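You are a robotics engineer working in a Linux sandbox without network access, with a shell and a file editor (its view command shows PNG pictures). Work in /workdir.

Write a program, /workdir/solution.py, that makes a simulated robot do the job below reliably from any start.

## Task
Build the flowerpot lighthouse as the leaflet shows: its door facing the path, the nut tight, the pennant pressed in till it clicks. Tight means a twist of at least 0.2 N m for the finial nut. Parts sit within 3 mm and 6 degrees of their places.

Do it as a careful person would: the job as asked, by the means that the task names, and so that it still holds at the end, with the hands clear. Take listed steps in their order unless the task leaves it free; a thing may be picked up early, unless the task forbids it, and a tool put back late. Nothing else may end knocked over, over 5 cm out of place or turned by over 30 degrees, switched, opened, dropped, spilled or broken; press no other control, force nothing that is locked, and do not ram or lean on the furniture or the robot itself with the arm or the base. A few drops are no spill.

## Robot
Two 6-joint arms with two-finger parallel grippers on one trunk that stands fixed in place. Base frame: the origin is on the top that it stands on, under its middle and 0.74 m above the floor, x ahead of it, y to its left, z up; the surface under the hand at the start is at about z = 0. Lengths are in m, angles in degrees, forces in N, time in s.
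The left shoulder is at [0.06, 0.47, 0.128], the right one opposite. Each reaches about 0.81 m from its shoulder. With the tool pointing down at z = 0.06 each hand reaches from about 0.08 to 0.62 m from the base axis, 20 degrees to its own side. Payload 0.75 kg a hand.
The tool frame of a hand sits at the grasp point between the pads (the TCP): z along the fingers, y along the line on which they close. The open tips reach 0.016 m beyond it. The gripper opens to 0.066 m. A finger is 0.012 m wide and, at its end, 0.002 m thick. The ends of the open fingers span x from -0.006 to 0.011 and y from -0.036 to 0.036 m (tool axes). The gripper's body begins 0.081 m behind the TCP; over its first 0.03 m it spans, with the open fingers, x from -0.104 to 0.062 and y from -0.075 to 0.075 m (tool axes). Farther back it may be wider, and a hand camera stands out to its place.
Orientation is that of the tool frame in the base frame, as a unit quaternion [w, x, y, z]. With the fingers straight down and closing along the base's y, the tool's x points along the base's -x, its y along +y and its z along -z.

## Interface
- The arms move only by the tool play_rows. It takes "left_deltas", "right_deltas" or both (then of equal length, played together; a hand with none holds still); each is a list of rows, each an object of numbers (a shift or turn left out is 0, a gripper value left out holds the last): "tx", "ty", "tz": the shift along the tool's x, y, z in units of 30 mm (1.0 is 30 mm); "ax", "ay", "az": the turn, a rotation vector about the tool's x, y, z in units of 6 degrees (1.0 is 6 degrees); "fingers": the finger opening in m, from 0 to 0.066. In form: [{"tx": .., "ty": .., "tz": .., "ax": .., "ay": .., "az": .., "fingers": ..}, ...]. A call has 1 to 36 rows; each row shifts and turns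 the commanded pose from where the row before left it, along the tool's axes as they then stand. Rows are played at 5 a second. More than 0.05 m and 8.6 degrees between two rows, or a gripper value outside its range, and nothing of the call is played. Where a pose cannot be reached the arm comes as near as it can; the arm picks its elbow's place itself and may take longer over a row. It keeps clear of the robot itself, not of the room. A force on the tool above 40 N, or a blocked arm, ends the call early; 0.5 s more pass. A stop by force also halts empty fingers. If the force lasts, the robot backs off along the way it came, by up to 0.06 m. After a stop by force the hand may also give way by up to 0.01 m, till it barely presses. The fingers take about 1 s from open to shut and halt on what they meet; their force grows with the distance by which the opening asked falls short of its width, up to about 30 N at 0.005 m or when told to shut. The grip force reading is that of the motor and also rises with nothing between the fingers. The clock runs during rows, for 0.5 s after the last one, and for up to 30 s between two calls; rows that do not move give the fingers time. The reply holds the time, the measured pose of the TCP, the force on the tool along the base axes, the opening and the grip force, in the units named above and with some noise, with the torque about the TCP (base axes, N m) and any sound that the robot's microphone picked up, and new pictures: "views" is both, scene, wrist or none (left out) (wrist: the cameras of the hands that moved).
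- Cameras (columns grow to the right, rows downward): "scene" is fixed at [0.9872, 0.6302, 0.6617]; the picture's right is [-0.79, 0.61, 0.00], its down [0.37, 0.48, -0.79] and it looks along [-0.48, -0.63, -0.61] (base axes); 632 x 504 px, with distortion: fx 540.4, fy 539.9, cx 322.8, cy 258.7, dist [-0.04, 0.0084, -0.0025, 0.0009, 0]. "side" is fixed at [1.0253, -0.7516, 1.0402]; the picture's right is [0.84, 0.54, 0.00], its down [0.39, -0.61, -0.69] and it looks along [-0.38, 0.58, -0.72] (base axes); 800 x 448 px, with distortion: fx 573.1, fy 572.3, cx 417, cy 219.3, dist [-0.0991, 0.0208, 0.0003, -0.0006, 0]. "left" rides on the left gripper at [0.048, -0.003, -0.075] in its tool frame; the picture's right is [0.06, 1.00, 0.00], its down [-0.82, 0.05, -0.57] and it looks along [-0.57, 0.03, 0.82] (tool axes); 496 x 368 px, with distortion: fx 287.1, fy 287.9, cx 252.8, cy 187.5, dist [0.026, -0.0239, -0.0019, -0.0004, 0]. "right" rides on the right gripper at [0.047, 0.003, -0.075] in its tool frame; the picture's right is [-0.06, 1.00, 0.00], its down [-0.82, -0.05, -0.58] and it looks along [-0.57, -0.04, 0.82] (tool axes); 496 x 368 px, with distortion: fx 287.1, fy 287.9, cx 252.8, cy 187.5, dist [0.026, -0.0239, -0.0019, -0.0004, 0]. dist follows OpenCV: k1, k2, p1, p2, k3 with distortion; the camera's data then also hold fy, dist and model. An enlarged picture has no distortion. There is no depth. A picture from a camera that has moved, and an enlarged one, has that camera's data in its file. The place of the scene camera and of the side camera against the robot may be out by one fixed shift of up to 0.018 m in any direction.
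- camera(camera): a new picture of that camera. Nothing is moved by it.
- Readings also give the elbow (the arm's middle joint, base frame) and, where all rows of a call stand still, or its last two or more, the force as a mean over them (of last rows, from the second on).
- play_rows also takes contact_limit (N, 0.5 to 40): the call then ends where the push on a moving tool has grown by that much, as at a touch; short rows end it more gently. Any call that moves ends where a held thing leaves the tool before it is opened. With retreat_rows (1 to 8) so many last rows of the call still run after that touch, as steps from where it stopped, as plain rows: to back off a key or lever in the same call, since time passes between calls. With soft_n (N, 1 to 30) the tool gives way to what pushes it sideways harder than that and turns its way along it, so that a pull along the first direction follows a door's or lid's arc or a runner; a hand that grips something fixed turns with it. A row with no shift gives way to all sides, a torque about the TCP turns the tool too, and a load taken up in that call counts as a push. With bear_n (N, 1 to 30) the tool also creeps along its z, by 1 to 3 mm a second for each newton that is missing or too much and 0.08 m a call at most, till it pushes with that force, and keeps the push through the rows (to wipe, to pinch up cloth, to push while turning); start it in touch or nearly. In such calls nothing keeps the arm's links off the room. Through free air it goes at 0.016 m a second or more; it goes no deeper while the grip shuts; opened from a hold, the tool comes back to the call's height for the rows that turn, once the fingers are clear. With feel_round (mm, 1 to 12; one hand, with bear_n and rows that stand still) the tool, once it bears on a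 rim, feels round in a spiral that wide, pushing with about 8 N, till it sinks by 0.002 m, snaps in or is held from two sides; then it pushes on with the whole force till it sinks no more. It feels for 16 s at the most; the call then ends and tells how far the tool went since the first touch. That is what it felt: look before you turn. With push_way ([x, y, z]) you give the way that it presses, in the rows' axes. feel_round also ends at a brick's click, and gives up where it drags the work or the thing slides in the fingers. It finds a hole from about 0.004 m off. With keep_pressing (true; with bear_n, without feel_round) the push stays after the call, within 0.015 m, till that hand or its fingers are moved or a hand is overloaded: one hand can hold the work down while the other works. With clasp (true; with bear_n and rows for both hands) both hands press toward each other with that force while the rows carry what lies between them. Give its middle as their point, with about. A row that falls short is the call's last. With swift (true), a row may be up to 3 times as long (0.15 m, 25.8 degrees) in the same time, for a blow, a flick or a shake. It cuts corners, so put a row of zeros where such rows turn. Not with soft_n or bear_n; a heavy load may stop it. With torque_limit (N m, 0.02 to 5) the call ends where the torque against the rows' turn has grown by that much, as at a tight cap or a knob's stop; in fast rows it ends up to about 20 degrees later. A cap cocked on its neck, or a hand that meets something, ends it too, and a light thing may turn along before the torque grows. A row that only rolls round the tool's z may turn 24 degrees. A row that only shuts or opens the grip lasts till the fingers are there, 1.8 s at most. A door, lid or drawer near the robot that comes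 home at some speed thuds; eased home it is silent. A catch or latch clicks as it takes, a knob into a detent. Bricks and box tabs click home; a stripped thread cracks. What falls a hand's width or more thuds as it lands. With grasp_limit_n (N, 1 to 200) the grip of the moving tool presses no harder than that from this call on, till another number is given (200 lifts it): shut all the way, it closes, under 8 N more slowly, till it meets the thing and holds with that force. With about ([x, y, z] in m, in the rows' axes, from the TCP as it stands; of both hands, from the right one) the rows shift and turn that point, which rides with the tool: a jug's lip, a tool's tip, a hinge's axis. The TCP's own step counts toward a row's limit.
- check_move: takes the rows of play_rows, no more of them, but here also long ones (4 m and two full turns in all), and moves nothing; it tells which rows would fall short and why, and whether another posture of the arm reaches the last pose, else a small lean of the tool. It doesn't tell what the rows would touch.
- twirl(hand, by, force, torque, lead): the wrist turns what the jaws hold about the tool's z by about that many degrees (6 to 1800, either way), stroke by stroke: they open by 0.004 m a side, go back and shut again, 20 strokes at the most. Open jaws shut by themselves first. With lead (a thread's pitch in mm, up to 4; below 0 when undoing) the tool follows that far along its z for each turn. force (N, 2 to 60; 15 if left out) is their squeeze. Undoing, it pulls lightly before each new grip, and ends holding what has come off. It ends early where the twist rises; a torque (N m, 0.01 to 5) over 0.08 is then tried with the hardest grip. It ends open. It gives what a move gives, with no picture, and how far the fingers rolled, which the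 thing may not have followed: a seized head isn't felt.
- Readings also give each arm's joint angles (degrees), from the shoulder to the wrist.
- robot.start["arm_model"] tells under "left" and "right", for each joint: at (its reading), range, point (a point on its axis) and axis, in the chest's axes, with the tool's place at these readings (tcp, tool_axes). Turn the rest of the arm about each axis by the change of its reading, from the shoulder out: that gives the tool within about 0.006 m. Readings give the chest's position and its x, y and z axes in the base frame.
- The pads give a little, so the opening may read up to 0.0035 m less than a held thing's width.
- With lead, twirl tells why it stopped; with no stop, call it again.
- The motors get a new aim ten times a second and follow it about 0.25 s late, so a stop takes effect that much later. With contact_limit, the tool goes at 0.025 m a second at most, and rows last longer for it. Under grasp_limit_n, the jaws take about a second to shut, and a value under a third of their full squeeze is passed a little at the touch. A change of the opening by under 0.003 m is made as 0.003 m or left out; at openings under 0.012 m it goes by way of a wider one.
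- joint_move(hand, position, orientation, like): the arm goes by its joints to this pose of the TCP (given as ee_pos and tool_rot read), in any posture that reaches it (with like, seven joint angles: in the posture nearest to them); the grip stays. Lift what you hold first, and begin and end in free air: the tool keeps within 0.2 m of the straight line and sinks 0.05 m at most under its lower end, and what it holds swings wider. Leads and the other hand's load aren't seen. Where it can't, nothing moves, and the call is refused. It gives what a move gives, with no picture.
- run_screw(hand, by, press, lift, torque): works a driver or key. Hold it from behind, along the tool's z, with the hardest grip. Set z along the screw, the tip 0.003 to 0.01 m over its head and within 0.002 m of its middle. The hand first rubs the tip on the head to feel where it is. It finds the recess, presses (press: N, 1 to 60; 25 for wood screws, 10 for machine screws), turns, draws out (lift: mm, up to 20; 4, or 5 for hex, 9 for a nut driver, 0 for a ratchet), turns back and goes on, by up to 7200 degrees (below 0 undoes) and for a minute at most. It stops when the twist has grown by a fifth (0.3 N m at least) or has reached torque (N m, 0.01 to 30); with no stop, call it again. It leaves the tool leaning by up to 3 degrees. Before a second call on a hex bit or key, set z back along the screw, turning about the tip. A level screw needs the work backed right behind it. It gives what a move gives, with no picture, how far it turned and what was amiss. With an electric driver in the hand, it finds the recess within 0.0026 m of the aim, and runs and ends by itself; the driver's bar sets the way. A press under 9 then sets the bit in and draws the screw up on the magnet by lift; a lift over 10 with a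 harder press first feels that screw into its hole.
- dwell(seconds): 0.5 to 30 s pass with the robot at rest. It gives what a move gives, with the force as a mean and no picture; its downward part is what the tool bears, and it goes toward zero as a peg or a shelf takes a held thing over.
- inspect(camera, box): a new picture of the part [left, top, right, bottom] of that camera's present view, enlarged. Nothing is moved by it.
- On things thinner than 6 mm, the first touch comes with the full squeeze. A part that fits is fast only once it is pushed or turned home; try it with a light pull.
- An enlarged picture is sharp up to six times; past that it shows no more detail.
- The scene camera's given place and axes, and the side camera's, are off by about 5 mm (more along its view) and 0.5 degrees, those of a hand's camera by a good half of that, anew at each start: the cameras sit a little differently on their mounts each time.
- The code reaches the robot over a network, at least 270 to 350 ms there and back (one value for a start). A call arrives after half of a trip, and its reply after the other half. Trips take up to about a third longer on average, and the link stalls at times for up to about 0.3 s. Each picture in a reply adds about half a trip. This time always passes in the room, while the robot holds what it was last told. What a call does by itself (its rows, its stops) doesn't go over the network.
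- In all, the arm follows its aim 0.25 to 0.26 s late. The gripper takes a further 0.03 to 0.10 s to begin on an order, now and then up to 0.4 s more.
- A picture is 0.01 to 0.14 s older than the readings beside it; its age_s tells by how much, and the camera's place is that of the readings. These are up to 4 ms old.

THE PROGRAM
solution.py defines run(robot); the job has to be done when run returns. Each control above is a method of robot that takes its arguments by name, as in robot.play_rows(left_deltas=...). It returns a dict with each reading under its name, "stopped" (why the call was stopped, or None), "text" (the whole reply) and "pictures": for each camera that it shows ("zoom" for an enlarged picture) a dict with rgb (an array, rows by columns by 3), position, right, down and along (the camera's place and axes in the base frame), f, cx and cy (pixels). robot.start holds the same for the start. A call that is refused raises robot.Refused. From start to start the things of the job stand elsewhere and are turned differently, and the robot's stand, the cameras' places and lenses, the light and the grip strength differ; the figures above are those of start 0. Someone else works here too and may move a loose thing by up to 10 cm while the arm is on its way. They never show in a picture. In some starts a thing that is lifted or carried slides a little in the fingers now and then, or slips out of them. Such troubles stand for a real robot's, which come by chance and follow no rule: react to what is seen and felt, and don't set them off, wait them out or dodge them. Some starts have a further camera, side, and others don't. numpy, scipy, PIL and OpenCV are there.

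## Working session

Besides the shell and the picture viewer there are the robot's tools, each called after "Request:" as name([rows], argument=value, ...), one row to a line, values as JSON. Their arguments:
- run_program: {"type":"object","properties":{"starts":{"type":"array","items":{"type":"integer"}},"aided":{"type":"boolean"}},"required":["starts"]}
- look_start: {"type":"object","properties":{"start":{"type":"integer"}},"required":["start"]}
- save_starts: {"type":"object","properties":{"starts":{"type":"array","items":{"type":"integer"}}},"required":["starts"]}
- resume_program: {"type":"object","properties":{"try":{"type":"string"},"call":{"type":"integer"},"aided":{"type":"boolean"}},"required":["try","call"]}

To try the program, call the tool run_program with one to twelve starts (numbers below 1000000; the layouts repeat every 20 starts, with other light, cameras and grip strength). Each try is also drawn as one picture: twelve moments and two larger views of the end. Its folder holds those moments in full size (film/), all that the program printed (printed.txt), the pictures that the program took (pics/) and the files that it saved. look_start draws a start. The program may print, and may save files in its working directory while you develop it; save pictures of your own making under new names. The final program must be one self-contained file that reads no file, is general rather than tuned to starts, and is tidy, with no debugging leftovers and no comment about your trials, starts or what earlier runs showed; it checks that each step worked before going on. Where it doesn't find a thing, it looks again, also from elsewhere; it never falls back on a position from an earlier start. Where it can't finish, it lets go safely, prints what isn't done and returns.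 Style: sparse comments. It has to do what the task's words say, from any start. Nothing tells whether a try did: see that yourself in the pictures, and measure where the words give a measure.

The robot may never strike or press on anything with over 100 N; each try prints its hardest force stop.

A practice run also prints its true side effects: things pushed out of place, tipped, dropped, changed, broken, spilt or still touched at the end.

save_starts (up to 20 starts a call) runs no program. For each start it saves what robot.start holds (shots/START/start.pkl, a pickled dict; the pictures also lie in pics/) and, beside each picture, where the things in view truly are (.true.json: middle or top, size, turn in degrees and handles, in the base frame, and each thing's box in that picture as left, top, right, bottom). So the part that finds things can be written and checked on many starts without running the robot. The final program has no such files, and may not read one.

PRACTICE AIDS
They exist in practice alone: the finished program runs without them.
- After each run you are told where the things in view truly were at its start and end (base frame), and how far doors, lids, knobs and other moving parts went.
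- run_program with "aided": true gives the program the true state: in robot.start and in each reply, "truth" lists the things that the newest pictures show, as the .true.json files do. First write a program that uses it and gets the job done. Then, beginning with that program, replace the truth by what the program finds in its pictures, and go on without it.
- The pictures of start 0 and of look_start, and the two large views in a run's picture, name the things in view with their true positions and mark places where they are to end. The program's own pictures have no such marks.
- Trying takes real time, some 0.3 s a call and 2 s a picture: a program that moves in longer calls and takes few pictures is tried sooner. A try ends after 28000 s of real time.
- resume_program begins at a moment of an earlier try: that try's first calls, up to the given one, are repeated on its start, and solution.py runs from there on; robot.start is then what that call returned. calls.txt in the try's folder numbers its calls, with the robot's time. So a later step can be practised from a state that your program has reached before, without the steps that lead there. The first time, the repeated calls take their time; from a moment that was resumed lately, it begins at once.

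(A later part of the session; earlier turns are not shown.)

```bash
cd /workdir; cat src/e_room.py; cat dev/load.py; ls runs/050*; ls runs | tail -30
```

```text
# ---------------------------------------------------------------- the room

LEVER = np.array([0.6, 0.6, 0.45, 0.2, 0.25, 0.1])
WARY = {"hand": 15 * MM, "finger": 15 * MM, "arm": 20 * MM, "leaflet": 10 * MM, "board": -1.2 * MM}


def patch(link, points, margin):
    middle = (points.min(0) + points.max(0)) / 2
    return link, points, margin, middle, (norm(points - middle, axis=1) + margin).max()


@functools.cache
def arm_patches(opening):
    """Groups of points on the arm: their link, how far each is to stay from things, and a ball round them."""
    patches = [patch(k, shape.skin(20 * MM)[0], 10 * MM) for k, shape in LINKS.items()]
    points = np.vstack([PALM.skin(9 * MM)[0], *(solid.corners for solid in PALM.solids)])
    patches += [patch(5, points[pick], 3 * MM) for pick in (points[:, 2] < -0.15, (points[:, 2] >= -0.15)
                & (points[:, 0] < -0.03), (points[:, 2] >= -0.15) & (points[:, 0] >= -0.03))]
    for side, shape in FINGERS.items():
        points = np.vstack([shape.skin(4 * MM)[0], shape.solids[0].corners])
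        patches.append(patch(5, points + (0, side * opening / 2, 0), np.maximum(-points[:, 2] * 0.035, 0)))
    return patches


class Obstacles:
    """The table and some things as they stand now."""

    def __init__(self, things):
        self.shapes, self.back = [t.shape for t in things], inv(np.array([t.pose for t in things]))
        self.boxes, self.wary = np.array([s.box for s in self.shapes]), [WARY.get(t.name, 0) for t in things]

    def clearance(self, arm, q, opening, load=None, plenty=12 * MM, too_little=-1):
        """How far the arm and its load stay from everything; exact only between too little and plenty."""
        links, patches = arm.chain.links(q), arm_patches(round(opening, 3))
        if load is not None:
            patches = [*patches, patch(5, carry(load.local, load.shape.skin(6 * MM)[0]), 0)]
        middles, radii = np.array([carry(links[p[0]], p[3]) for p in patches]), np.array([p[4] for p in patches])
        least = plenty
        for i in np.flatnonzero(middles[:, 2] - radii < plenty):
            link, points, margin = patches[i][:3]
            least = min(least, (points @ links[link][2, :3] + links[link][2, 3] - margin).min() - WARY["board"])
        local = middles @ self.back[:, :3, :3].transpose(0, 2, 1) + self.back[:, None, :3, 3]
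        bound = norm(local - local.clip(self.boxes[:, :1], self.boxes[:, 1:]), axis=2) - radii - np.c_[self.wary]
        for k, i in zip(*np.unravel_index(np.argsort(bound, None), bound.shape)):
            if bound[k, i] > least or least < too_little:
                break
            link, points, margin = patches[i][:3]
            points, margin = carry(self.back[k] @ links[link], points), np.broadcast_to(margin, len(points))
            near = norm(points - points.clip(*self.boxes[k]), axis=1) < max(least, 0) + margin + self.wary[k] + MM
            if near.any():
                least = min(least, (self.shapes[k].distance(points[near]) - margin[near]).min() - self.wary[k])
        return least


class Room:
    """The fixed cameras, the things on the table and both arms."""

    def __init__(self, robot):
        self.link, self.things, self.lost, self.doubted = Link(robot), [], [], None
        self.arms = self.link.arms = [Arm(self.link, name) for name in ("left", "right")]
        self.lenses = {name: robot.start["pictures"][name] for name in ("scene", "side")
                       if name in robot.start["pictures"]}
        self.cameras = {name: Frame(camera_pose(lens)) for name, lens in self.lenses.items()}

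    def named(self, *names):
        return [thing for thing in self.things if thing.name in names]

    @property
    def base(self):
        return next(thing for thing in self.things + self.lost if thing.name == "base")

    @property
    def landmarks(self):
        return [t for t in self.things if t.name not in ("leaflet", "clutter", "tube")]

    def bodies(self, but=None):
        return [frame for arm in self.arms if arm is not but for frame in arm.body]

    # ------------------------------------------------------------ seeing

    def pixels(self, name, points):
        """Where points lie in a fixed camera's own picture, and how far away they are."""
        lens, p = self.lenses[name], carry(inv(self.cameras[name].pose), points)
        u = p[..., :2] / p[..., 2:]
        bulge = 1 + lens["dist"][0] * np.sum(u * u, -1, keepdims=True)
        return u * bulge * lens["f"] + (lens["cx"], lens["cy"]), p[..., 2]

    def whole(self, name):
        return View(self.link.call("camera", camera=name)["pictures"][name], self.cameras[name], self.bodies())

    def enlarge(self, name, centre, share):
        size = np.array(self.lenses[name]["rgb"].shape[1::-1])
        half = size * share / 2
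        centre = np.clip(centre, half, size - half)
        box = np.r_[centre - half, centre + half].round().astype(int).tolist()
        return self.link.call("inspect", camera=name, box=box)["pictures"]["zoom"]

    def zoom(self, name, point, radius):
        lens, (centre, distance) = self.lenses[name], self.pixels(name, point)
        share = np.clip(2 * radius / distance * lens["f"] / len(lens["rgb"]), 1 / 6, 1)
        return View(self.enlarge(name, centre, share), self.cameras[name], self.bodies())

    def panorama(self, name):
        """The whole work area, stitched from enlarged pictures."""
        whole, area = self.whole(name), grid((0.22, 0.74), (-0.52, 0.53), 0.02)
        u, distance = self.pixels(name, np.vstack([area, area + UP * 0.06]))
        u = u[((u > 0) & (u < whole.size)).all(1)]
        scale = np.clip(np.median(distance) / whole.f[0] / (0.6 * MM), 2, 5)
        low, span = u.min(0), np.ptp(u, axis=0)
        count = np.ceil(span * scale / whole.size / 0.95).astype(int)
        f, c = whole.f[0] * scale, (whole.c - low + 15) * scale

        def pasted(rgb, own_f, own_c):
            shape = ((span + 30) * scale).astype(int).tolist()
            return cv2.warpAffine(rgb, np.c_[np.diag(f / own_f), c - f / own_f * own_c], shape)

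        rgb = pasted(whole.rgb, whole.f, whole.c)
        for k in np.ndindex(*count):
            centre = low + (np.array(k) + 0.5) / count * span
            if (np.abs(u - centre) < span / count / 2).all(1).sum() > 8:
                tile = View(self.enlarge(name, centre, 1 / scale), None)
                new = pasted(np.dstack([tile.rgb, np.full(tile.size[::-1], 255, np.uint8)]), tile.f, tile.c)
                inside = new[..., 3] == 255
                gain = np.median((rgb[inside][::9, 1] + 1.0) / (new[inside][::9, 1] + 1.0))
                rgb[inside] = np.minimum(new[inside][:, :3] * gain, 255)
        return View({"rgb": rgb, "f": f, "cx": c[0], "cy": c[1]}, self.cameras[name], self.bodies())

    def watch(self, point, radius=0.05):
        return [self.zoom(name, point, radius) for name in self.cameras]

    def family(self, thing):
        return [t for t in self.things if thing in t.lineage()]

    def observe(self, arm, point, loose, radius=0.06):
        """Fits the hand and some things (thing: spread) to fresh pictures of a point, and gives the pictures."""
        views = self.watch(point, radius) + [arm.view()]
        seen = [*{*loose, *self.landmarks}, *arm.fingers.values()]
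        means, best = {frame: frame.local for frame in (arm.hand, *loose)}, (-1,)
        for scale in (1, 3, 7):
            for thing, sigma in loose.items():
                own = views[-1:] if thing is arm.held else views[:-1] if scale < 5 else views
                if not (thing is arm.held and scale > 5 and find_swing(thing, views, self.things)):
                    locate(thing, self.family(thing), own, sigma * scale, self.things, enough=0.68)
            locate(arm.hand, seen, views, spread(2, 0.7), self.things, 1, 0.6)
            free = {arm.hand: spread(2, 0.7)} | {thing: sigma * scale for thing, sigma in loose.items()}
            doubt = fit(seen, views, free, self.things, (4, 3, 2), means)[arm.hand]
            scores = {thing: borne_out(self.family(thing), views, self.things) for thing in loose}
            if min(scores.values()) > best[0]:
                best = min(scores.values()), scores, doubt, {frame: frame.local for frame in means}
            for frame in means:
                frame.local = means[frame]
            if best[0] > 0.55:
                break
        least, scores, doubt, poses = best
        for frame in poses if least > 0.42 else ():
            frame.local = poses[frame]
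        LOG(self, "observe%d" % scale, arm, views, loose, scores, gap(means[arm.hand], arm.hand.local))  # DEV
        if least <= 0.42:
            self.doubted = min(scores, key=scores.get)
            raise Trouble(f"the {self.doubted.name} is not where it should be")
        arm.sighted(doubt)
        return views

    # ------------------------------------------------------------ keeping clear

    def obstacles(self, arm, skip=(), other_arm=True):
        others = self.things + self.bodies(arm) * other_arm
        return Obstacles([thing for thing in others if thing not in skip and thing is not arm.held])

    def route(self, arm, goal, opening, margin):
        """Postures that lead to the goal along clear straight lines in the joints, or None."""
        obstacles = self.obstacles(arm)
        ends = [(arm.chain.tool(q), obstacles.clearance(arm, q, opening, arm.held, margin + 2 * MM))
                for q in (arm.q, goal)]

        def clear(q):
            M = arm.chain.tool(q)
            need = min(margin, *(c - 2 * MM + 0.15 * norm(gap(M, E)[:3]) for E, c in ends))
            return obstacles.clearance(arm, q, opening, arm.held, need + MM, need) > need

        def open_way(i, j):
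            if (i, j) not in known:
                steps = arm.sweep(nodes[i], nodes[j], 18 * MM)
                known[i, j] = all(clear(steps[k]) for k in RNG.permutation(len(steps)))
            return known[i, j]

        nodes, known = [arm.q, goal], {}
        for batch in range(6):
            for _ in range(12 * bool(batch)):
                M = arm.chain.tool(arm.q + (goal - arm.q) * RNG.choice([0, 1, RNG.random()]))
                back = unit((arm.shoulder - M[:3, 3]) * [1, 1, 0])
                M = shifted(M, UP * RNG.uniform(0.03, max(0.33 - M[2, 3], 0.08)) + back * RNG.uniform(0, 0.04 * batch)
                            + RNG.normal(size=3) * 0.01 * batch)
                if (q := arm.solve(M)) is not None and clear(q):
                    nodes.append(q)
            ways = [(0, *via, 1) for n in range(3) for via in itertools.permutations(range(2, len(nodes)), n)]
            ways.sort(key=lambda w: sum(0.15 + norm((nodes[i] - nodes[j]) * LEVER) for i, j in zip(w, w[1:])))
            for way in ways:
                legs = list(zip(way, way[1:]))
                if all(known.get(leg, True) for leg in legs) and all(open_way(*leg) for leg in legs):
                    return [nodes[i] for i in way]

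    def travel(self, arm, goal, opening=None, margin=0.025):
        if goal is None:
            raise Trouble(f"the {arm.name} arm does not reach")
        arm.chain = Chain(arm.sign, arm.errors)
        for share in (1, 0.65, 0.4):  # a narrower way is taken more slowly
            if way := self.route(arm, goal, max(arm.opening, opening or 0), margin * share):
                path = [q for a, b in zip(way, way[1:]) for q in arm.sweep(a, b, 30 * MM * share) + [b]]
                share < 1 and say("   narrow", share)  # DEV
                return arm.follow(path, opening)
        raise Trouble(f"no clear way for the {arm.name} arm")

    def park(self, arm):
        goal = arm.solve(leaning(arm.shoulder * [1, 1, 0] + [0.27, 0, 0.25], 0, 10 * DEG))
        if np.abs(goal - arm.q).max() > 5 * DEG:
            self.travel(arm, goal)
        if arm.adrift:
            arm.anchor()

    def make_way(self, arm):
        self.park(self.arms[arm is self.arms[0]])
import os,glob
os.environ['OMP_NUM_THREADS']=os.environ['OPENBLAS_NUM_THREADS']='1'
for _f in sorted(glob.glob('/workdir/src/*.py'))+['/workdir/dev/harness.py','/workdir/dev/tools.py']: exec(compile(open(_f).read(),_f,'exec'))
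LOGF[0]=sys.stdout
def offline(path):
    class R: start={}
    PX[0]=Proxy(R()); return RESTORE(path)
runs/050_start5000:
calls.txt
ck_0052_surveyed.pkl
ck_0102_tree.pkl
ck_0131_hut.pkl
ck_0177_large.pkl
ck_0214_spacer.pkl
ck_0243_medium.pkl
ck_0271_spacer.pkl
ck_0309_small.pkl
ck_0347_saucer.pkl
ck_0379_bead.pkl
ck_0412_tube.pkl
ck_0448_roof.pkl
ck_0766_nut.pkl
ck_0831_flag.pkl
ck_0853_pennant.pkl
dbg
film
film.png
joints.txt
log.txt
pics
printed.txt
review.txt
solution.py

runs/050_start5001:
calls.txt
ck_0048_surveyed.pkl
ck_0098_tree.pkl
ck_0152_hut.pkl
ck_0194_large.pkl
ck_0228_spacer.pkl
ck_0256_medium.pkl
ck_0290_spacer.pkl
ck_0319_small.pkl
ck_0350_saucer.pkl
ck_0381_bead.pkl
ck_0423_tube.pkl
ck_0454_roof.pkl
ck_0712_nut.pkl
ck_0790_flag.pkl
ck_0809_pennant.pkl
dbg
film
film.png
joints.txt
log.txt
pics
printed.txt
review.txt
solution.py

runs/050_start5002:
calls.txt
ck_0049_surveyed.pkl
ck_0109_tree.pkl
ck_0136_hut.pkl
ck_0169_large.pkl
ck_0197_spacer.pkl
ck_0228_medium.pkl
ck_0258_spacer.pkl
ck_0295_small.pkl
ck_0339_saucer.pkl
ck_0382_bead.pkl
ck_0425_tube.pkl
ck_0460_roof.pkl
ck_0859_nut.pkl
ck_0894_flag.pkl
ck_0913_pennant.pkl
dbg
film
film.png
joints.txt
log.txt
pics
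printed.txt
review.txt
solution.py

runs/050_start5003:
calls.txt
ck_0058_surveyed.pkl
ck_0116_tree.pkl
dbg
film
film.png
joints.txt
log.txt
pics
printed.txt
review.txt
solution.py

runs/050_start5004:
calls.txt
ck_0046_surveyed.pkl
ck_0104_tree.pkl
ck_0138_hut.pkl
ck_0188_large.pkl
ck_0222_spacer.pkl
ck_0274_medium.pkl
ck_0307_spacer.pkl
ck_0336_small.pkl
ck_0380_saucer.pkl
ck_0409_bead.pkl
ck_0444_tube.pkl
ck_0477_roof.pkl
ck_0758_nut.pkl
ck_0823_flag.pkl
ck_0845_pennant.pkl
dbg
film
film.png
joints.txt
log.txt
pics
printed.txt
review.txt
solution.py

runs/050_start5005:
calls.txt
ck_0048_surveyed.pkl
ck_0101_tree.pkl
ck_0132_hut.pkl
ck_0170_large.pkl
ck_0203_spacer.pkl
dbg
film
film.png
joints.txt
log.txt
pics
printed.txt
review.txt
solution.py

runs/050_start5006:
calls.txt
ck_0048_surveyed.pkl
ck_0098_tree.pkl
ck_0151_hut.pkl
ck_0352_large.pkl
ck_0400_spacer.pkl
ck_0460_medium.pkl
ck_0495_spacer.pkl
ck_0547_small.pkl
ck_0587_saucer.pkl
ck_0615_bead.pkl
ck_0650_tube.pkl
ck_0693_roof.pkl
ck_1001_nut.pkl
ck_1065_flag.pkl
ck_1083_pennant.pkl
dbg
film
film.png
joints.txt
log.txt
pics
printed.txt
review.txt
solution.py

runs/050_start5007:
calls.txt
ck_0047_surveyed.pkl
ck_0108_tree.pkl
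ck_0137_hut.pkl
ck_0188_large.pkl
ck_0231_spacer.pkl
ck_0320_medium.pkl
ck_0351_spacer.pkl
ck_0429_small.pkl
ck_0465_saucer.pkl
ck_0501_bead.pkl
ck_0529_tube.pkl
ck_0560_roof.pkl
ck_0808_nut.pkl
ck_0877_flag.pkl
ck_0898_pennant.pkl
dbg
film
film.png
joints.txt
log.txt
pics
printed.txt
review.txt
solution.py

runs/050_start5008:
calls.txt
ck_0046_surveyed.pkl
ck_0098_tree.pkl
ck_0123_hut.pkl
ck_0240_large.pkl
ck_0272_spacer.pkl
ck_0304_medium.pkl
ck_0336_spacer.pkl
ck_0406_small.pkl
ck_0452_saucer.pkl
ck_0485_bead.pkl
ck_0517_tube.pkl
ck_0558_roof.pkl
ck_0877_nut.pkl
ck_0949_flag.pkl
ck_0967_pennant.pkl
dbg
film
film.png
joints.txt
log.txt
pics
printed.txt
review.txt
solution.py

runs/050_start5009:
calls.txt
ck_0049_surveyed.pkl
ck_0108_tree.pkl
ck_0136_hut.pkl
ck_0186_large.pkl
ck_0227_spacer.pkl
ck_0263_medium.pkl
ck_0296_spacer.pkl
ck_0327_small.pkl
ck_0362_saucer.pkl
ck_0395_bead.pkl
ck_0423_tube.pkl
ck_0451_roof.pkl
ck_0707_nut.pkl
ck_0790_flag.pkl
ck_0806_pennant.pkl
dbg
film
film.png
joints.txt
log.txt
pics
printed.txt
review.txt
solution.py

runs/050_start5011:
calls.txt
ck_0048_surveyed.pkl
ck_0127_tree.pkl
ck_0154_hut.pkl
ck_0206_large.pkl
ck_0235_spacer.pkl
ck_0268_medium.pkl
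ck_0299_spacer.pkl
ck_0330_small.pkl
ck_0365_saucer.pkl
ck_0393_bead.pkl
ck_0423_tube.pkl
ck_0457_roof.pkl
ck_0746_nut.pkl
ck_0800_flag.pkl
ck_0826_pennant.pkl
dbg
film
film.png
joints.txt
log.txt
pics
printed.txt
review.txt
solution.py

runs/050_start5019:
calls.txt
ck_0051_surveyed.pkl
ck_0142_tree.pkl
ck_0174_hut.pkl
ck_0207_large.pkl
ck_0259_spacer.pkl
ck_0301_medium.pkl
ck_0343_spacer.pkl
ck_0370_small.pkl
ck_0400_saucer.pkl
ck_0432_bead.pkl
ck_0460_tube.pkl
ck_0495_roof.pkl
ck_0802_nut.pkl
ck_0890_flag.pkl
ck_0912_pennant.pkl
dbg
film
film.png
joints.txt
log.txt
pics
printed.txt
review.txt
solution.py
048_start3002
048_start3003
048_start3004
048_start3005
048_start3006
048_start3007
048_start3008
048_start3009
049_start4010
049_start4011
049_start4012
049_start4013
049_start4014
049_start4015
049_start4016
049_start4017
049_start4018
049_start4019
050_start5000
050_start5001
050_start5002
050_start5003
050_start5004
050_start5005
050_start5006
050_start5007
050_start5008
050_start5009
050_start5011
050_start5019
```

```bash
cd /workdir; cat l.sh; grep -n -v '^ *observe\|^ *$' runs/050_start5003/log.txt | cut -c1-200 | sed -n 1,90p
```

```text
#!/bin/bash
# l.sh run [grep -v pattern] : compact log
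grep -v "checkp" /workdir/runs/$1*/log.txt | grep -v "${2:-observe}" | sed 's/array//g; s/[()]//g; s/  */ /g; s/\[ /[/g; s/ \]/]/g; s/\(\.[0-9][0-9]\)[0-9]\{4,\}/\1/g; s/\.,/,/g; s/\.0,/,/g' | cut -c1-${3:-170}
1:[12 0s]    search base [0.65, 0.65, 0.65, 0.54, 0.28, 0.27, 0.26, 0.21]
2:[12 0s]    search base [0.66, 0.65, 0.65, 0.54, 0.28, 0.26, 0.24, 0.21]
3:[12 0s]    search board [0.71, 0.71, 0.71, 0.69, 0.55, 0.53, 0.53, 0.51]
4:[12 0s]    search board [0.74, 0.74, 0.72, 0.72, 0.38, 0.34, 0.23, 0.22]
5:[12 0s]    search leaflet [0.63, 0.63, 0.63, 0.41, 0.36, 0.34, 0.33, 0.31]
6:[12 0s]    search rack [0.72, 0.72, 0.72, 0.72, 0.59, 0.56, 0.35, 0.33]
7:[12 0s]    search large [0.82, 0.8, 0.78, 0.65, 0.46, 0.36, 0.34, 0.34]
8:[12 0s]    search medium [0.81, 0.79, 0.65, 0.6, 0.3, 0.25, 0.23, 0.22]
9:[12 0s]    search small [0.82, 0.81, 0.8, 0.76, 0.61, 0.49, 0.4, 0.36]
10:[12 0s]    search saucer [0.84, 0.81, 0.81, 0.79, 0.76, 0.56, 0.51, 0.51]
11:[12 0s]    search roof [0.85, 0.84, 0.84, 0.84, 0.63, 0.5, 0.46, 0.39]
12:[12 0s]    search hut [0.84, 0.84, 0.74, 0.74, 0.51, 0.46, 0.45, 0.41]
13:[12 0s]    search tree [0.56, 0.45, 0.45, 0.44, 0.43, 0.43, 0.43, 0.42, 0.42, 0.42, 0.38, 0.38, 0.38, 0.37, 0.37, 0.36, 0.35, 0.31, 0.27, 0.27]
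14:[12 0s]    search bead [0.71, 0.7, 0.69, 0.69, 0.51, 0.48, 0.46, 0.45]
15:[12 0s]    search nut [0.67, 0.66, 0.66, 0.65, 0.56, 0.49, 0.48, 0.48]
16:[12 0s]    search pennant [0.76, 0.75, 0.71, 0.66, 0.64, 0.56, 0.47, 0.44]
17:[12 0s]    search spacer [0.81, 0.8, 0.76, 0.63, 0.63, 0.56, 0.55, 0.54]
18:[12 0s]    search spacer [0.76, 0.67, 0.64, 0.56, 0.55, 0.54, 0.54, 0.54]
19:[12 0s]    search tube [0.71, 0.6, 0.59, 0.57, 0.57, 0.57, 0.54, 0.52]
20:[12 0s] surveyed [('base', 0.81, 0), ('board', 0.82, 0), ('board', 0.85, 0), ('leaflet', 0.45, 0), ('rack', 0.72, 0), ('large', 0.79, 0), ('medium', 0.8, 0), ('small', 0.82, 18), ('saucer', 0.84, 1
21:[16 51s]    learn left 0.46 moved [-2.8  9.6  2.1 -0.3  0.2  3.5]
22:[18 54s]    fingers left 0.58 moved [ 3.1  0.9 -4.  -0.1 -0.7 -0. ]
23:[20 57s]    fingers left 0.45 moved [ 2.9  1.  -3.8 -0.1 -0.7  0.1]
24:[22 61s]    learn left 0.47 moved [-2.7 -1.4  0.6 -0.2  0.2  0. ]
25:[24 64s]    fingers left 0.57 moved [ 2.9  0.9 -3.9 -0.1 -0.7  0. ]
26:[26 67s]    fingers left 0.42 moved [ 2.9  0.9 -3.9 -0.1 -0.7  0. ]
27:[28 71s]    learn left 0.42 moved [-1.2  2.  -1.9 -0.5 -0.1 -0.2]
28:[30 76s]    learn left 0.43 moved [ 0.2 -0.3  2.  -0.4  0.3 -0.4]
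29:[32 82s]    learn left 0.41 moved [-0.1  0.5  1.3  0.   0.3 -0.1]
30:[34 87s]    learn left 0.45 moved [1.6 1.9 0.2 0.1 0.2 0.2]
31:[36 93s]    learn left 0.41 moved [-0.6  1.2 -0.1 -0.4  0.1 -0.1]
32:[38 98s]    learn left 0.42 moved [-1.1  1.7 -3.5 -0.4 -0.1 -0.1]
33:[40 103s]    learn left 0.46 moved [-1.4 -0.5  1.4  0.   0.1  0. ]
34:[43 114s]    learn right 0.54 moved [-10.4   3.8   0.2   0.7   0.3   0.2]
35:[45 118s]    fingers right 0.65 moved [ 4.2  0.1 -0.9  0.  -0.7  0.1]
36:[47 120s]    fingers right 0.42 moved [ 4.3  0.2 -0.7  0.1 -0.8  0.1]
37:[49 124s]    learn right 0.61 moved [ 2.2 -4.3 -0.2  0.2  0.2  0.2]
38:[51 126s]    fingers right 0.65 moved [ 4.3  0.2 -0.7  0.1 -0.8  0.1]
39:[53 129s]    fingers right 0.46 moved [ 4.3  0.2 -0.7  0.1 -0.8  0.1]
40:[55 134s]    learn right 0.59 moved [-0.5  0.5  0.5  0.3 -0.1  0.1]
41:[57 140s]    learn right 0.55 moved [ 1.1  0.9 -0.1 -0.1 -0.   0.2]
42:[58 147s]    again saucer [([0.33, 0.2, 0.01], 0.84, 0.32), ([0.33, 0.2, 0.01], 0.84, 0.32), ([0.34, 0.2, 0.01], 0.82, 0.59)]
43:[58 147s]    again tree [([0.45, 0.1, 0.02], 0.62, 0.1), ([0.45, 0.1, 0.02], 0.62, 0.1), ([0.46, 0.08, 0.04], 0.67, 0.68)]
44:[58 147s]    again pennant [([0.53, 0.31, 0.0], 0.76, 0.51), ([0.53, 0.31, 0.0], 0.74, 0.54), ([0.53, 0.31, 0.0], 0.71, 0.55)]
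45:[58 147s]    again spacer [([0.61, -0.51, 0.01], 0.81, 0.53), ([0.61, -0.51, 0.01], 0.81, 0.53), ([0.61, -0.51, 0.01], 0.82, 0.58)]
46:[58 147s]    again tube [([0.6, 0.3, 0.02], 0.71, 0.48), ([0.6, 0.31, 0.02], 0.71, 0.56), ([0.6, 0.31, 0.02], 0.7, 0.56)]
47:[58 147s] surveyed [('base', 0.77, 0), ('board', 0.83, 0), ('board', 0.85, 0), ('leaflet', 0.39, 0), ('rack', 0.63, 0), ('large', 0.76, 0), ('medium', 0.74, 0), ('small', 0.79, 18), ('roof', 0.79, 
48:[58 147s] == checkpoint surveyed
49:[60 147s] PLAN base right 0.3 lean 40 0 190.0 90 90 [418.7 -33.2   0. ]
50:[64 197s]    observe1 right {'base': 0.79} moved [ 0.3  1.   0.8 -0.   0.   0.1]
51:[66 204s]    at grasp [-0.2  0.5  0.2 -0.1 -0.3  0.1] [-0.3  0.1 -0.2]
52:[67 206s]    shut 7.5 7.8 [-1.6 -1.  -0.4] 33.0
53:[69 211s]    lifted [-0.3 -0.4 -2.8 -0.2  0.4 -0.2] [-2.1 -1.3 -7.7]
54:[77 231s]    observe1 right {'base': 0.84} moved [-0.5 -0.7  2.3 -0.3 -0.2 -0. ]
55:[77 231s]    base [ 0.3  0.8  0.   0.  -0.   0.2]
56:[77 231s] PLAN tree left 0.2 lean 15 0 25.0 40 300 [348.6 -47.7  10.1]
57:[82 253s]    observe1 left {'tree': 0.74} moved [-0.1 -1.6 -1.4 -0.4 -0.2  0. ]
58:[86 264s]    at grasp [ 0.3  0.8  0.2 -0.1 -0.1  0.1] [-0.9  0.4 -0.4]
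59:[87 266s]    shut 24.799999999999997 26.0 [-0.4  1.2 -0.4] 12.8
60:[91 274s]    observe1 left {'tree': 0.75, 'base': 0.8} moved [-0.5  0.3  0.  -0.2  0.1  0.1]
61:[91 274s]    seen [-0.6  1.2 24.1] 0.9780174846522559 [-2.5  2.2  0. ]
62:[101 291s]    observe1 left {'tree': 0.75, 'base': 0.86} moved [ 0.   0.3 -0.2  0.1  0.   0. ]
63:[101 291s]    seen [-1.9  2.6  1.6] 0.4442974857301734 [-1.5  2.7 -1. ]
64:[108 302s]    observe1 left {'tree': 0.76, 'base': 0.87} moved [-0.1  0.   0.2  0.1 -0.  -0. ]
65:[108 302s]    seen [-0.2  0.3  2.6] 0.13457280735088142 [ 0.4  0.5 -0.3]
66:[111 307s]    observe1 left {'tree': 0.77, 'base': 0.86} moved [ 0.1 -0.1 -0.1 -0.1  0.2  0. ]
67:[111 307s]    seen [-0.2  0.4 -8.5] 0.5279000715062839 [-1.4  0.5 -0.8]
68:[111 307s]    seat [-0.2  0.4  3.5] [-1.4  0.5 -0.8]
69:[116 316s]    observe1 left {'tree': 0.79, 'base': 0.86} moved [-0.2  0.2 -0.1  0.  -0.1  0. ]
70:[116 316s]    left at [-0.1 -0.1 -0.3] 0.5479244299010481
71:[116 316s] DONE tree [-0.1 -0.1 -0.3] 0.540957265797864 -100.19645279114076
72:[116 316s] == checkpoint tree
73:[118 316s] PLAN hut left 6.0 lean 132 0 18.0 170 180 [334.5  90.   16. ]
74:[122 340s]    observe1 left {'hut': 0.79} moved [ 0.6 -1.7  1.3 -0.2  0.6 -0.4]
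75:[126 350s]    at grasp [ 0.   0.1  1.   0.1 -0.  -0.2] [-0.7  0.5  0.5]
76:[127 352s]    shut 49.8 49.0 [-1.4  1.2 -0.1] 16.3
77:[132 366s]    observe1 left {'hut': 0.78} moved [-0.2 -1.1 -0.3  0.1 -1.1 -0.1]
78:[139 380s]    observe1 left {'hut': 0.81, 'base': 0.86} moved [ 1.  -1.   0.6 -0.1  0.2 -0.3]
79:[139 380s]    left at [-160.8  131.9   -7.3] 88.90421981822779
80:[139 380s]    slack
81:[139 380s]    slack
82:[139 380s]    slack
83:[142 418s]    observe1 left {'hut': 0.82} moved [-0.   0.2 -1.3  0.1 -0.2  0.1]
84:[142 418s] TROUBLE no hand can take the hut ['persist', 'mount', 'move']
85:[147 428s]    slack
86:[147 428s]    slack
87:[147 428s]    slack
88:[150 464s]    observe1 left {'hut': 0.82} moved [ 0.3 -0.3 -0.7 -0.1 -0.2  0.1]
89:[150 464s] TROUBLE no hand can take the hut ['persist', 'mount', 'move']
90:[155 474s]    slack
```

```bash
cd /workdir; cat src/d_arm.py
```

```text
# ---------------------------------------------------------------- the arms

LIMITS = np.array([[-170, -100, 24, -168, -100, -168], [170, 67, 170, 168, 121, 168]]) * DEG
LINK_MASS = (0, 0.8, 0.79, 0.32, 0.41, 0.75)
LINK_MIDDLE = np.array([(0, 0, 0), (20, 0, 200), (0, 0, 105), (0, 0, 50), (0, 0, 47), (-20, 0, -90)]) * MM
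UPPER_ARM, WIDE = np.array([0.05955, 0, 0.3]), 0.066


class Chain:
    """An arm's joints, with the small errors that calibration finds."""

    def __init__(self, sign, errors=np.zeros(12)):
        self.sign, self.offsets = sign, errors[:6]
        self.root = nudged(pose(p=(0.06, -sign * 0.47, 0.128)), errors[6:12])

    def links(self, q):
        q, s = q + self.offsets, self.sign
        steps = (pose(rz(s * q[0])), pose(ry(q[1])), pose(ry(q[2]), UPPER_ARM), pose(rz(s * q[3]), 0.2 * UP),
                 pose(ry(q[4]), 0.1 * UP), pose(rz(s * q[5]), 0.2 * UP))
        return list(itertools.accumulate(steps, np.matmul, initial=self.root))[1:]

    def tool(self, q):
        return self.links(q)[-1]

    def jacobian(self, q):
        links = self.links(q)
        axes = np.array([M[:3, k] * (self.sign if k == 2 else 1) for M, k in zip(links, (2, 1, 1, 2, 1, 2))])
        return np.c_[np.cross(axes, links[-1][:3, 3] - np.array(links)[:, :3, 3]), axes].T

    def weight(self, q):
        """The torque of the arm's own weight on each joint."""
        links, axes = self.links(q), self.jacobian(q)[3:].T
        middles = np.array([carry(M, c) for M, c in zip(links, LINK_MIDDLE)])
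        return np.array([np.cross(LINK_MASS[j:] @ (middles[j:] - links[j][:3, 3]), -9.81 * UP) @ axes[j]
                         for j in range(6)])

    def solve(self, M):
        """The joint angles for one tool pose or many, with the forearm rolled least; NaN where out of reach."""
        M = inv(self.root) @ M
        x, y, z = np.moveaxis(M[..., :3, 3] - 0.2 * M[..., :3, 2], -1, 0)
        upper, crook, span = 0.30585, 0.19595, np.clip(np.sqrt(x * x + y * y + z * z), 0.05, 0.6058)
        waist = np.arctan2(y, x)
        elbow = np.arccos((span ** 2 - upper ** 2 - 0.09) / (0.6 * upper)) + crook
        shoulder = (np.arctan2(np.hypot(x, y), z) - crook
                    - np.arccos((span ** 2 + upper ** 2 - 0.09) / (2 * span * upper)))
        W = ry(-shoulder - elbow) @ rz(-waist) @ M[..., :3, :3]
        roll, twist = np.arctan2(W[..., 1, 2], W[..., 0, 2]), np.arctan2(W[..., 2, 1], -W[..., 2, 0])
        bend, s = np.arccos(W[..., 2, 2].clip(-1, 1)), self.sign
        q = wrap(np.stack([np.stack([s * waist, shoulder, elbow, s * (roll + k * np.pi), bend * (1 - 2 * k),
                                     s * (twist + k * np.pi)], -1) for k in (0, 1)]) - self.offsets)
        cost = np.where(((q > LIMITS[0]) & (q < LIMITS[1])).all(-1), np.abs(q[..., 3]) - 0.5 * np.sign(q[..., 4]), 9)
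        return np.where(cost.min(0)[..., None] < 9, np.where((cost[0] < cost[1])[..., None], *q), np.nan)

    def refine(self, M, q, rounds=3):
        """Joint angles near q for a tool pose; at a straight wrist the place is kept rather than the turn."""
        w = 1 / spread(1, 1)
        for _ in range(rounds):
            J = self.jacobian(q) * w[:, None]
            q = q + np.linalg.solve(J.T @ J + 20 * np.eye(6), J.T @ (gap(self.tool(q), M) * w))
        return q


def leaning(point, heading, lean):
    """A tool pose with the fingers closing level, leaning from straight down toward a heading."""
    return pose(rz(heading) @ ry(np.pi - lean), point)


def eased(length):
    """Shares of a move from row to row, for a move that is so many full rows long."""
    n = int(length + min(length, 2)) + 1
    speed = np.minimum(np.minimum(np.arange(n) + 1, n - np.arange(n)), 3)
    return np.cumsum(speed) / speed.sum()


SAG = np.array([0, 0.13, 0.11, 0.6, 0.35, 0]) * DEG
SLACK = np.array([0.25, 0.55, 0.45, 0.15, 0.1, 0.25]) * DEG
STIFFNESS = np.array([100, 250, 215, 62, 150, 50])
ERROR_SPREAD = np.r_[[2 * DEG] * 6, spread(8, 0.5), spread(4, 0.6)]


class Link:
    """The robot's controls, with a record of what its microphone has picked up."""

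    def __init__(self, robot):
        self.robot, self.start, self.heard, self.arms = robot, robot.start, "", []

    def call(self, control, **arguments):
        try:
            reply = getattr(self.robot, control)(**arguments)
        except self.robot.Refused as refusal:
            raise Trouble(f"{control} was refused: {refusal}") from None
        self.heard += str(reply.get("heard", ""))
        return reply


class Arm:
    """One arm with its soft joints, its camera and what it holds."""

    def __init__(self, link, name):
        self.link, self.name, self.sign = link, name, 1 if name == "right" else -1
        self.nominal, self.chain = Chain(self.sign), Chain(self.sign)
        self.errors, self.bias, self.push, self.sightings = np.zeros(18), np.zeros(6), np.zeros(3), []
        self.hand, self.held = Frame(np.eye(4), PALM, "hand"), None
        self.fingers = {side: Frame(np.eye(4), shape, "finger", self.hand) for side, shape in FINGERS.items()}
        self.links = {k: Frame(np.eye(4), shape, "arm") for k, shape in LINKS.items()}
        self.body = [self.hand, *self.fingers.values(), *self.links.values()]
        self.shoulder = self.nominal.root[:3, 3]
        self.note(link.start)
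        self.aim, self.adrift = self.q + self.droop(self.q), False
        self.camera = Frame(camera_pose(link.start["pictures"][name]), parent=self.hand)
        self.mount, self.mount_seen = self.camera.local, None

    def note(self, reply):
        q = np.delete(reply[self.name + "_joint angles"], 2) * DEG
        J = self.nominal.jacobian(q)[:3]
        miss = reply[self.name + "_ee_pos"] - self.nominal.tool(q)[:3, 3]
        self.q = q + J.T @ np.linalg.solve(J @ J.T + 0.02 * np.eye(3), miss)
        self.opening, self.force, self.moment = (np.array(reply[f"{self.name}_{reading}"])[()]
                                                 for reading in ("opening", "ft_force", "moment"))
        self.arrange(self.q, self.opening)

    def arrange(self, q, opening):
        links = self.chain.links(q)
        self.hand.local = links[-1]
        for k, link in self.links.items():
            link.local = links[k]
        for side, finger in self.fingers.items():
            finger.local = pose(p=(0, side * opening / 2, 0))

    def bearing(self, point):
        return np.arctan2(point[1] - self.shoulder[1], point[0] - self.shoulder[0])

    def reach(self, M):
        return norm((M[:3, 3] - self.shoulder)[:2])

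    def solve(self, M):
        q = self.chain.solve(M)
        return None if np.isnan(q[0]) else q

    # ------------------------------------------------------------ moving

    def droop(self, q):
        return self.bias - SAG * self.nominal.weight(q) + self.push @ self.nominal.jacobian(q)[:3] / STIFFNESS

    def play(self, aims, fingers=None, **limits):
        for k in range(0, len(aims), 36):
            tools, rows = [self.nominal.tool(aim) for aim in (self.aim, *aims[k:k + 36])], []
            for step in inv(tools[:-1]) @ tools[1:]:
                step = np.r_[step[:3, 3] / 0.03, rotvec(step[:3, :3]) / (6 * DEG)]
                rows.append(dict(zip(("tx", "ty", "tz", "ax", "ay", "az"), step.tolist())))
            if fingers is not None:
                rows[0]["fingers"] = float(np.clip(fingers, 0, WIDE))
            reply = self.link.call("play_rows", **{self.name + "_deltas": rows}, **limits)
            self.aim = aims[k:k + 36][-1]
            self.note(reply)
            if reply["stopped"]:
                for arm in self.link.arms:  # a stop sets both arms' commands to where they are
                    arm.note(reply)
                    arm.aim, arm.push, arm.adrift = arm.q, np.zeros(3), True
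                self.play([self.q + self.droop(self.q)])
                raise Trouble(f"the {self.name} arm stopped: {reply['stopped']}")
            if "out of reach" in reply["text"]:  # the command was altered; the motors' torques tell how
                torques = np.r_[self.force, self.moment] @ self.nominal.jacobian(self.q)
                self.aim, self.adrift = self.q - SAG * self.nominal.weight(self.q) - torques / STIFFNESS, True

    def anchor(self):
        """Sets the commanded pose outright, so that no error gathers in it from row to row."""
        if self.adrift:
            self.bias = np.zeros(6)
            self.aim, self.adrift = self.q + self.droop(self.q), False
        M = self.nominal.tool(self.aim)
        self.note(self.link.call("joint_move", hand=self.name, position=M[:3, 3].tolist(),
                                 orientation=np.roll(Rotation.from_matrix(M[:3, :3]).as_quat(), 1).tolist(),
                                 like=np.insert(self.aim / DEG, 2, 0).tolist()))

    def follow(self, path, fingers=None, learn=0.6, **limits):
        """Plays joint angles, leading each joint by its sag and friction; in free air it learns what that lacks."""
        way, aims = np.zeros(6), []
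        for before, q in zip([self.q, *path], path):
            way = np.clip(way + (q - before) / (0.05 * DEG), -1, 1)
            aims.append(q + self.droop(q) + SLACK * way)
        self.play(aims + [aims[-1]] * 2 + [aims[-1] - 0.7 * SLACK * way], fingers, **limits)
        miss = self.chain.refine(self.chain.tool(path[-1]), self.q, 1) - self.q
        JOINTS(self, aims[-1], way, path[-1], learn)  # DEV
        self.bias = np.clip(self.bias + learn * np.abs(way) * miss, -1.5 * DEG, 1.5 * DEG)

    def straight(self, goal, pace):
        start, q, path = self.hand.pose, self.q, []
        d = gap(start, goal)
        for t in eased(max(norm(d[:3]) / pace, norm(d[3:]) / (5 * DEG))):
            path.append(q := self.chain.refine(nudged(start, d * t), q))
        return path

    def slide(self, goal, pace=12 * MM, **how):
        self.follow(self.straight(goal, pace), **how)

    def lower(self, goal):
        """Comes down till what is held rests at its goal."""
        for beyond in (3 * MM, 5 * MM, 8 * MM):
            self.slide(shifted(goal, -UP * beyond), 3 * MM, learn=0)
            if self.hand.pose[2, 3] < goal[2, 3] + 1.5 * MM:
                break

    def swivel(self, M, axis, angle, sink=0, **how):
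        """Turns the hand from a pose about an upright axis."""
        q, path = self.q, []
        for t in eased(abs(angle) / (4 * DEG)):
            path.append(q := self.chain.refine(shifted(turned_about(M, rz(angle * t), axis), -UP * sink * t), q))
        self.follow(path, **how)

    def sweep(self, a, b, pace=30 * MM):
        tools = [self.chain.tool(a + (b - a) * t) for t in np.linspace(0, 1, 7)]
        steps = np.array([gap(A, B) for A, B in zip(tools, tools[1:])]) * 6
        rows = max(norm(steps[:, :3], axis=1).max() / pace, norm(steps[:, 3:], axis=1).max() / (6 * DEG),
                   np.abs(b - a).max() / (8 * DEG))
        return [a + (b - a) * t for t in eased(rows)]

    def settle(self, goal, across=0.7 * MM, height=1.5 * MM, turn=1.2 * DEG, point=None, tries=7):
        """Corrects the tool till a point on it is that near its goal; the wrist rubs least and does the fine work."""
        point = np.zeros(3) if point is None else carry(inv(self.hand.pose), point)
        limit = np.r_[across, across, height, [turn] * 3]
        for _ in range(tries):
            at = self.hand.pose
            miss = np.r_[carry(goal, point) - carry(at, point), gap(at, goal)[3:]] / limit
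            if max(norm(miss[:2]), abs(miss[2]), norm(miss[3:])) < 1:
                return True
            J = self.chain.jacobian(self.q)
            J[:3] += np.cross(J[3:].T, at[:3, :3] @ point).T
            J /= limit[:, None]
            for joints in ([3, 4], [0, 3, 4, 5], [0, 2, 3, 4, 5], [0, 1, 2, 3, 4, 5]):
                step, part = np.zeros(6), J[:, joints]
                step[joints] = np.linalg.solve(part.T @ part + 30 * np.eye(len(joints)), part.T @ miss)
                if norm(miss - J @ step) < 0.65:
                    break
            self.follow([self.q + step * t for t in eased(norm(miss * limit) / 0.02)])
        return False

    def bear(self, force):
        """Changes the force with which the tool presses on what it rests on, without moving on."""
        steps, aim = eased(norm(force - self.push) / 2), self.aim
        change = (force - self.push) @ self.nominal.jacobian(self.q)[:3] / STIFFNESS
        self.push = force
        self.play([aim + change * t for t in steps] + [aim + change] * 2)

    def grip(self, opening, force=None):
        self.play([self.aim] * (1 if opening else 3), opening, **({"grasp_limit_n": force} if force else {}))

    # ------------------------------------------------------------ seeing

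    def view(self, others=()):
        picture = self.link.call("camera", camera=self.name)["pictures"][self.name]
        return View(picture, self.camera, [*self.fingers.values(), *others])

    def calibrate(self):
        """Fits the errors of the joints, the stand and the camera's mount to where the camera was found to be."""
        for _ in range(4):
            chain, mount = Chain(self.sign, self.errors), nudged(self.mount, self.errors[12:])
            terms = []
            if self.mount_seen:
                terms.append((np.eye(6, 18, 12), gap(mount, self.mount_seen[0]), self.mount_seen[1]))
            for q, seen, doubt in self.sightings:
                tool = chain.tool(q)
                eye = tool @ mount
                J = np.hstack([chain.jacobian(q), np.eye(6), block_diag(tool[:3, :3], tool[:3, :3])])
                J[:3, :6] += np.cross(J[3:, :6].T, eye[:3, 3] - tool[:3, 3]).T
                J[:3, 9:12] = np.cross(np.eye(3), eye[:3, 3] - self.shoulder).T
                terms.append((J, gap(eye, seen), doubt + covariance(spread(0.4, 0.1))))
            H, pull = np.diag(ERROR_SPREAD ** -2), -self.errors * ERROR_SPREAD ** -2
            for J, miss, doubt in terms:
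                W = inv(doubt)
                W /= 1 + miss @ W @ miss / 30
                H, pull = H + J.T @ W @ J, pull + J.T @ W @ miss
            self.errors = self.errors + np.linalg.solve(H, pull)
        self.chain, self.camera.local = Chain(self.sign, self.errors), nudged(self.mount, self.errors[12:])
        self.arrange(self.q, self.opening)

    def sighted(self, doubt):
        """Holds for now to where the pictures put the hand, and learns from that if its doubt is given."""
        hand, eye = self.hand.pose, self.camera.pose
        if doubt is not None:
            T = np.eye(6)
            T[:3, 3:] = np.cross(np.eye(3), eye[:3, 3] - hand[:3, 3]).T
            self.sightings.append((self.q, eye, T @ doubt @ T.T))
            self.calibrate()
        self.chain.root = hand @ inv(self.chain.tool(self.q)) @ self.chain.root
        self.arrange(self.q, self.opening)

    def find_fingers(self):
        """Fits the camera's mount to the fingers in its picture, open and nearly shut."""
        if len(self.sightings) > 2:
            return
        fingers, axes = list(self.fingers.values()), block_diag(*[self.hand.pose[:3, :3]] * 2)
        self.camera.local, doubt = self.mount_seen or (self.mount, covariance(ERROR_SPREAD[12:]))
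        doubt = axes @ doubt @ axes.T
        for opening in (WIDE, 0.024):
            self.grip(opening)
            view, start = self.view(), self.camera.local
            locate(self.camera, fingers, [view], np.sqrt(np.diag(doubt)) + spread(0.5, 0.1), rounds=3)
            doubt = fit(fingers, [view], {self.camera: doubt}, (), (3, 2), {self.camera: start})[self.camera]
            LOG(None, "fingers", self, [view], fingers, match(fingers, [view])[0], gap(self.mount, self.camera.local))  # DEV
        self.mount_seen = self.camera.local, axes.T @ doubt @ axes
        self.calibrate()
```

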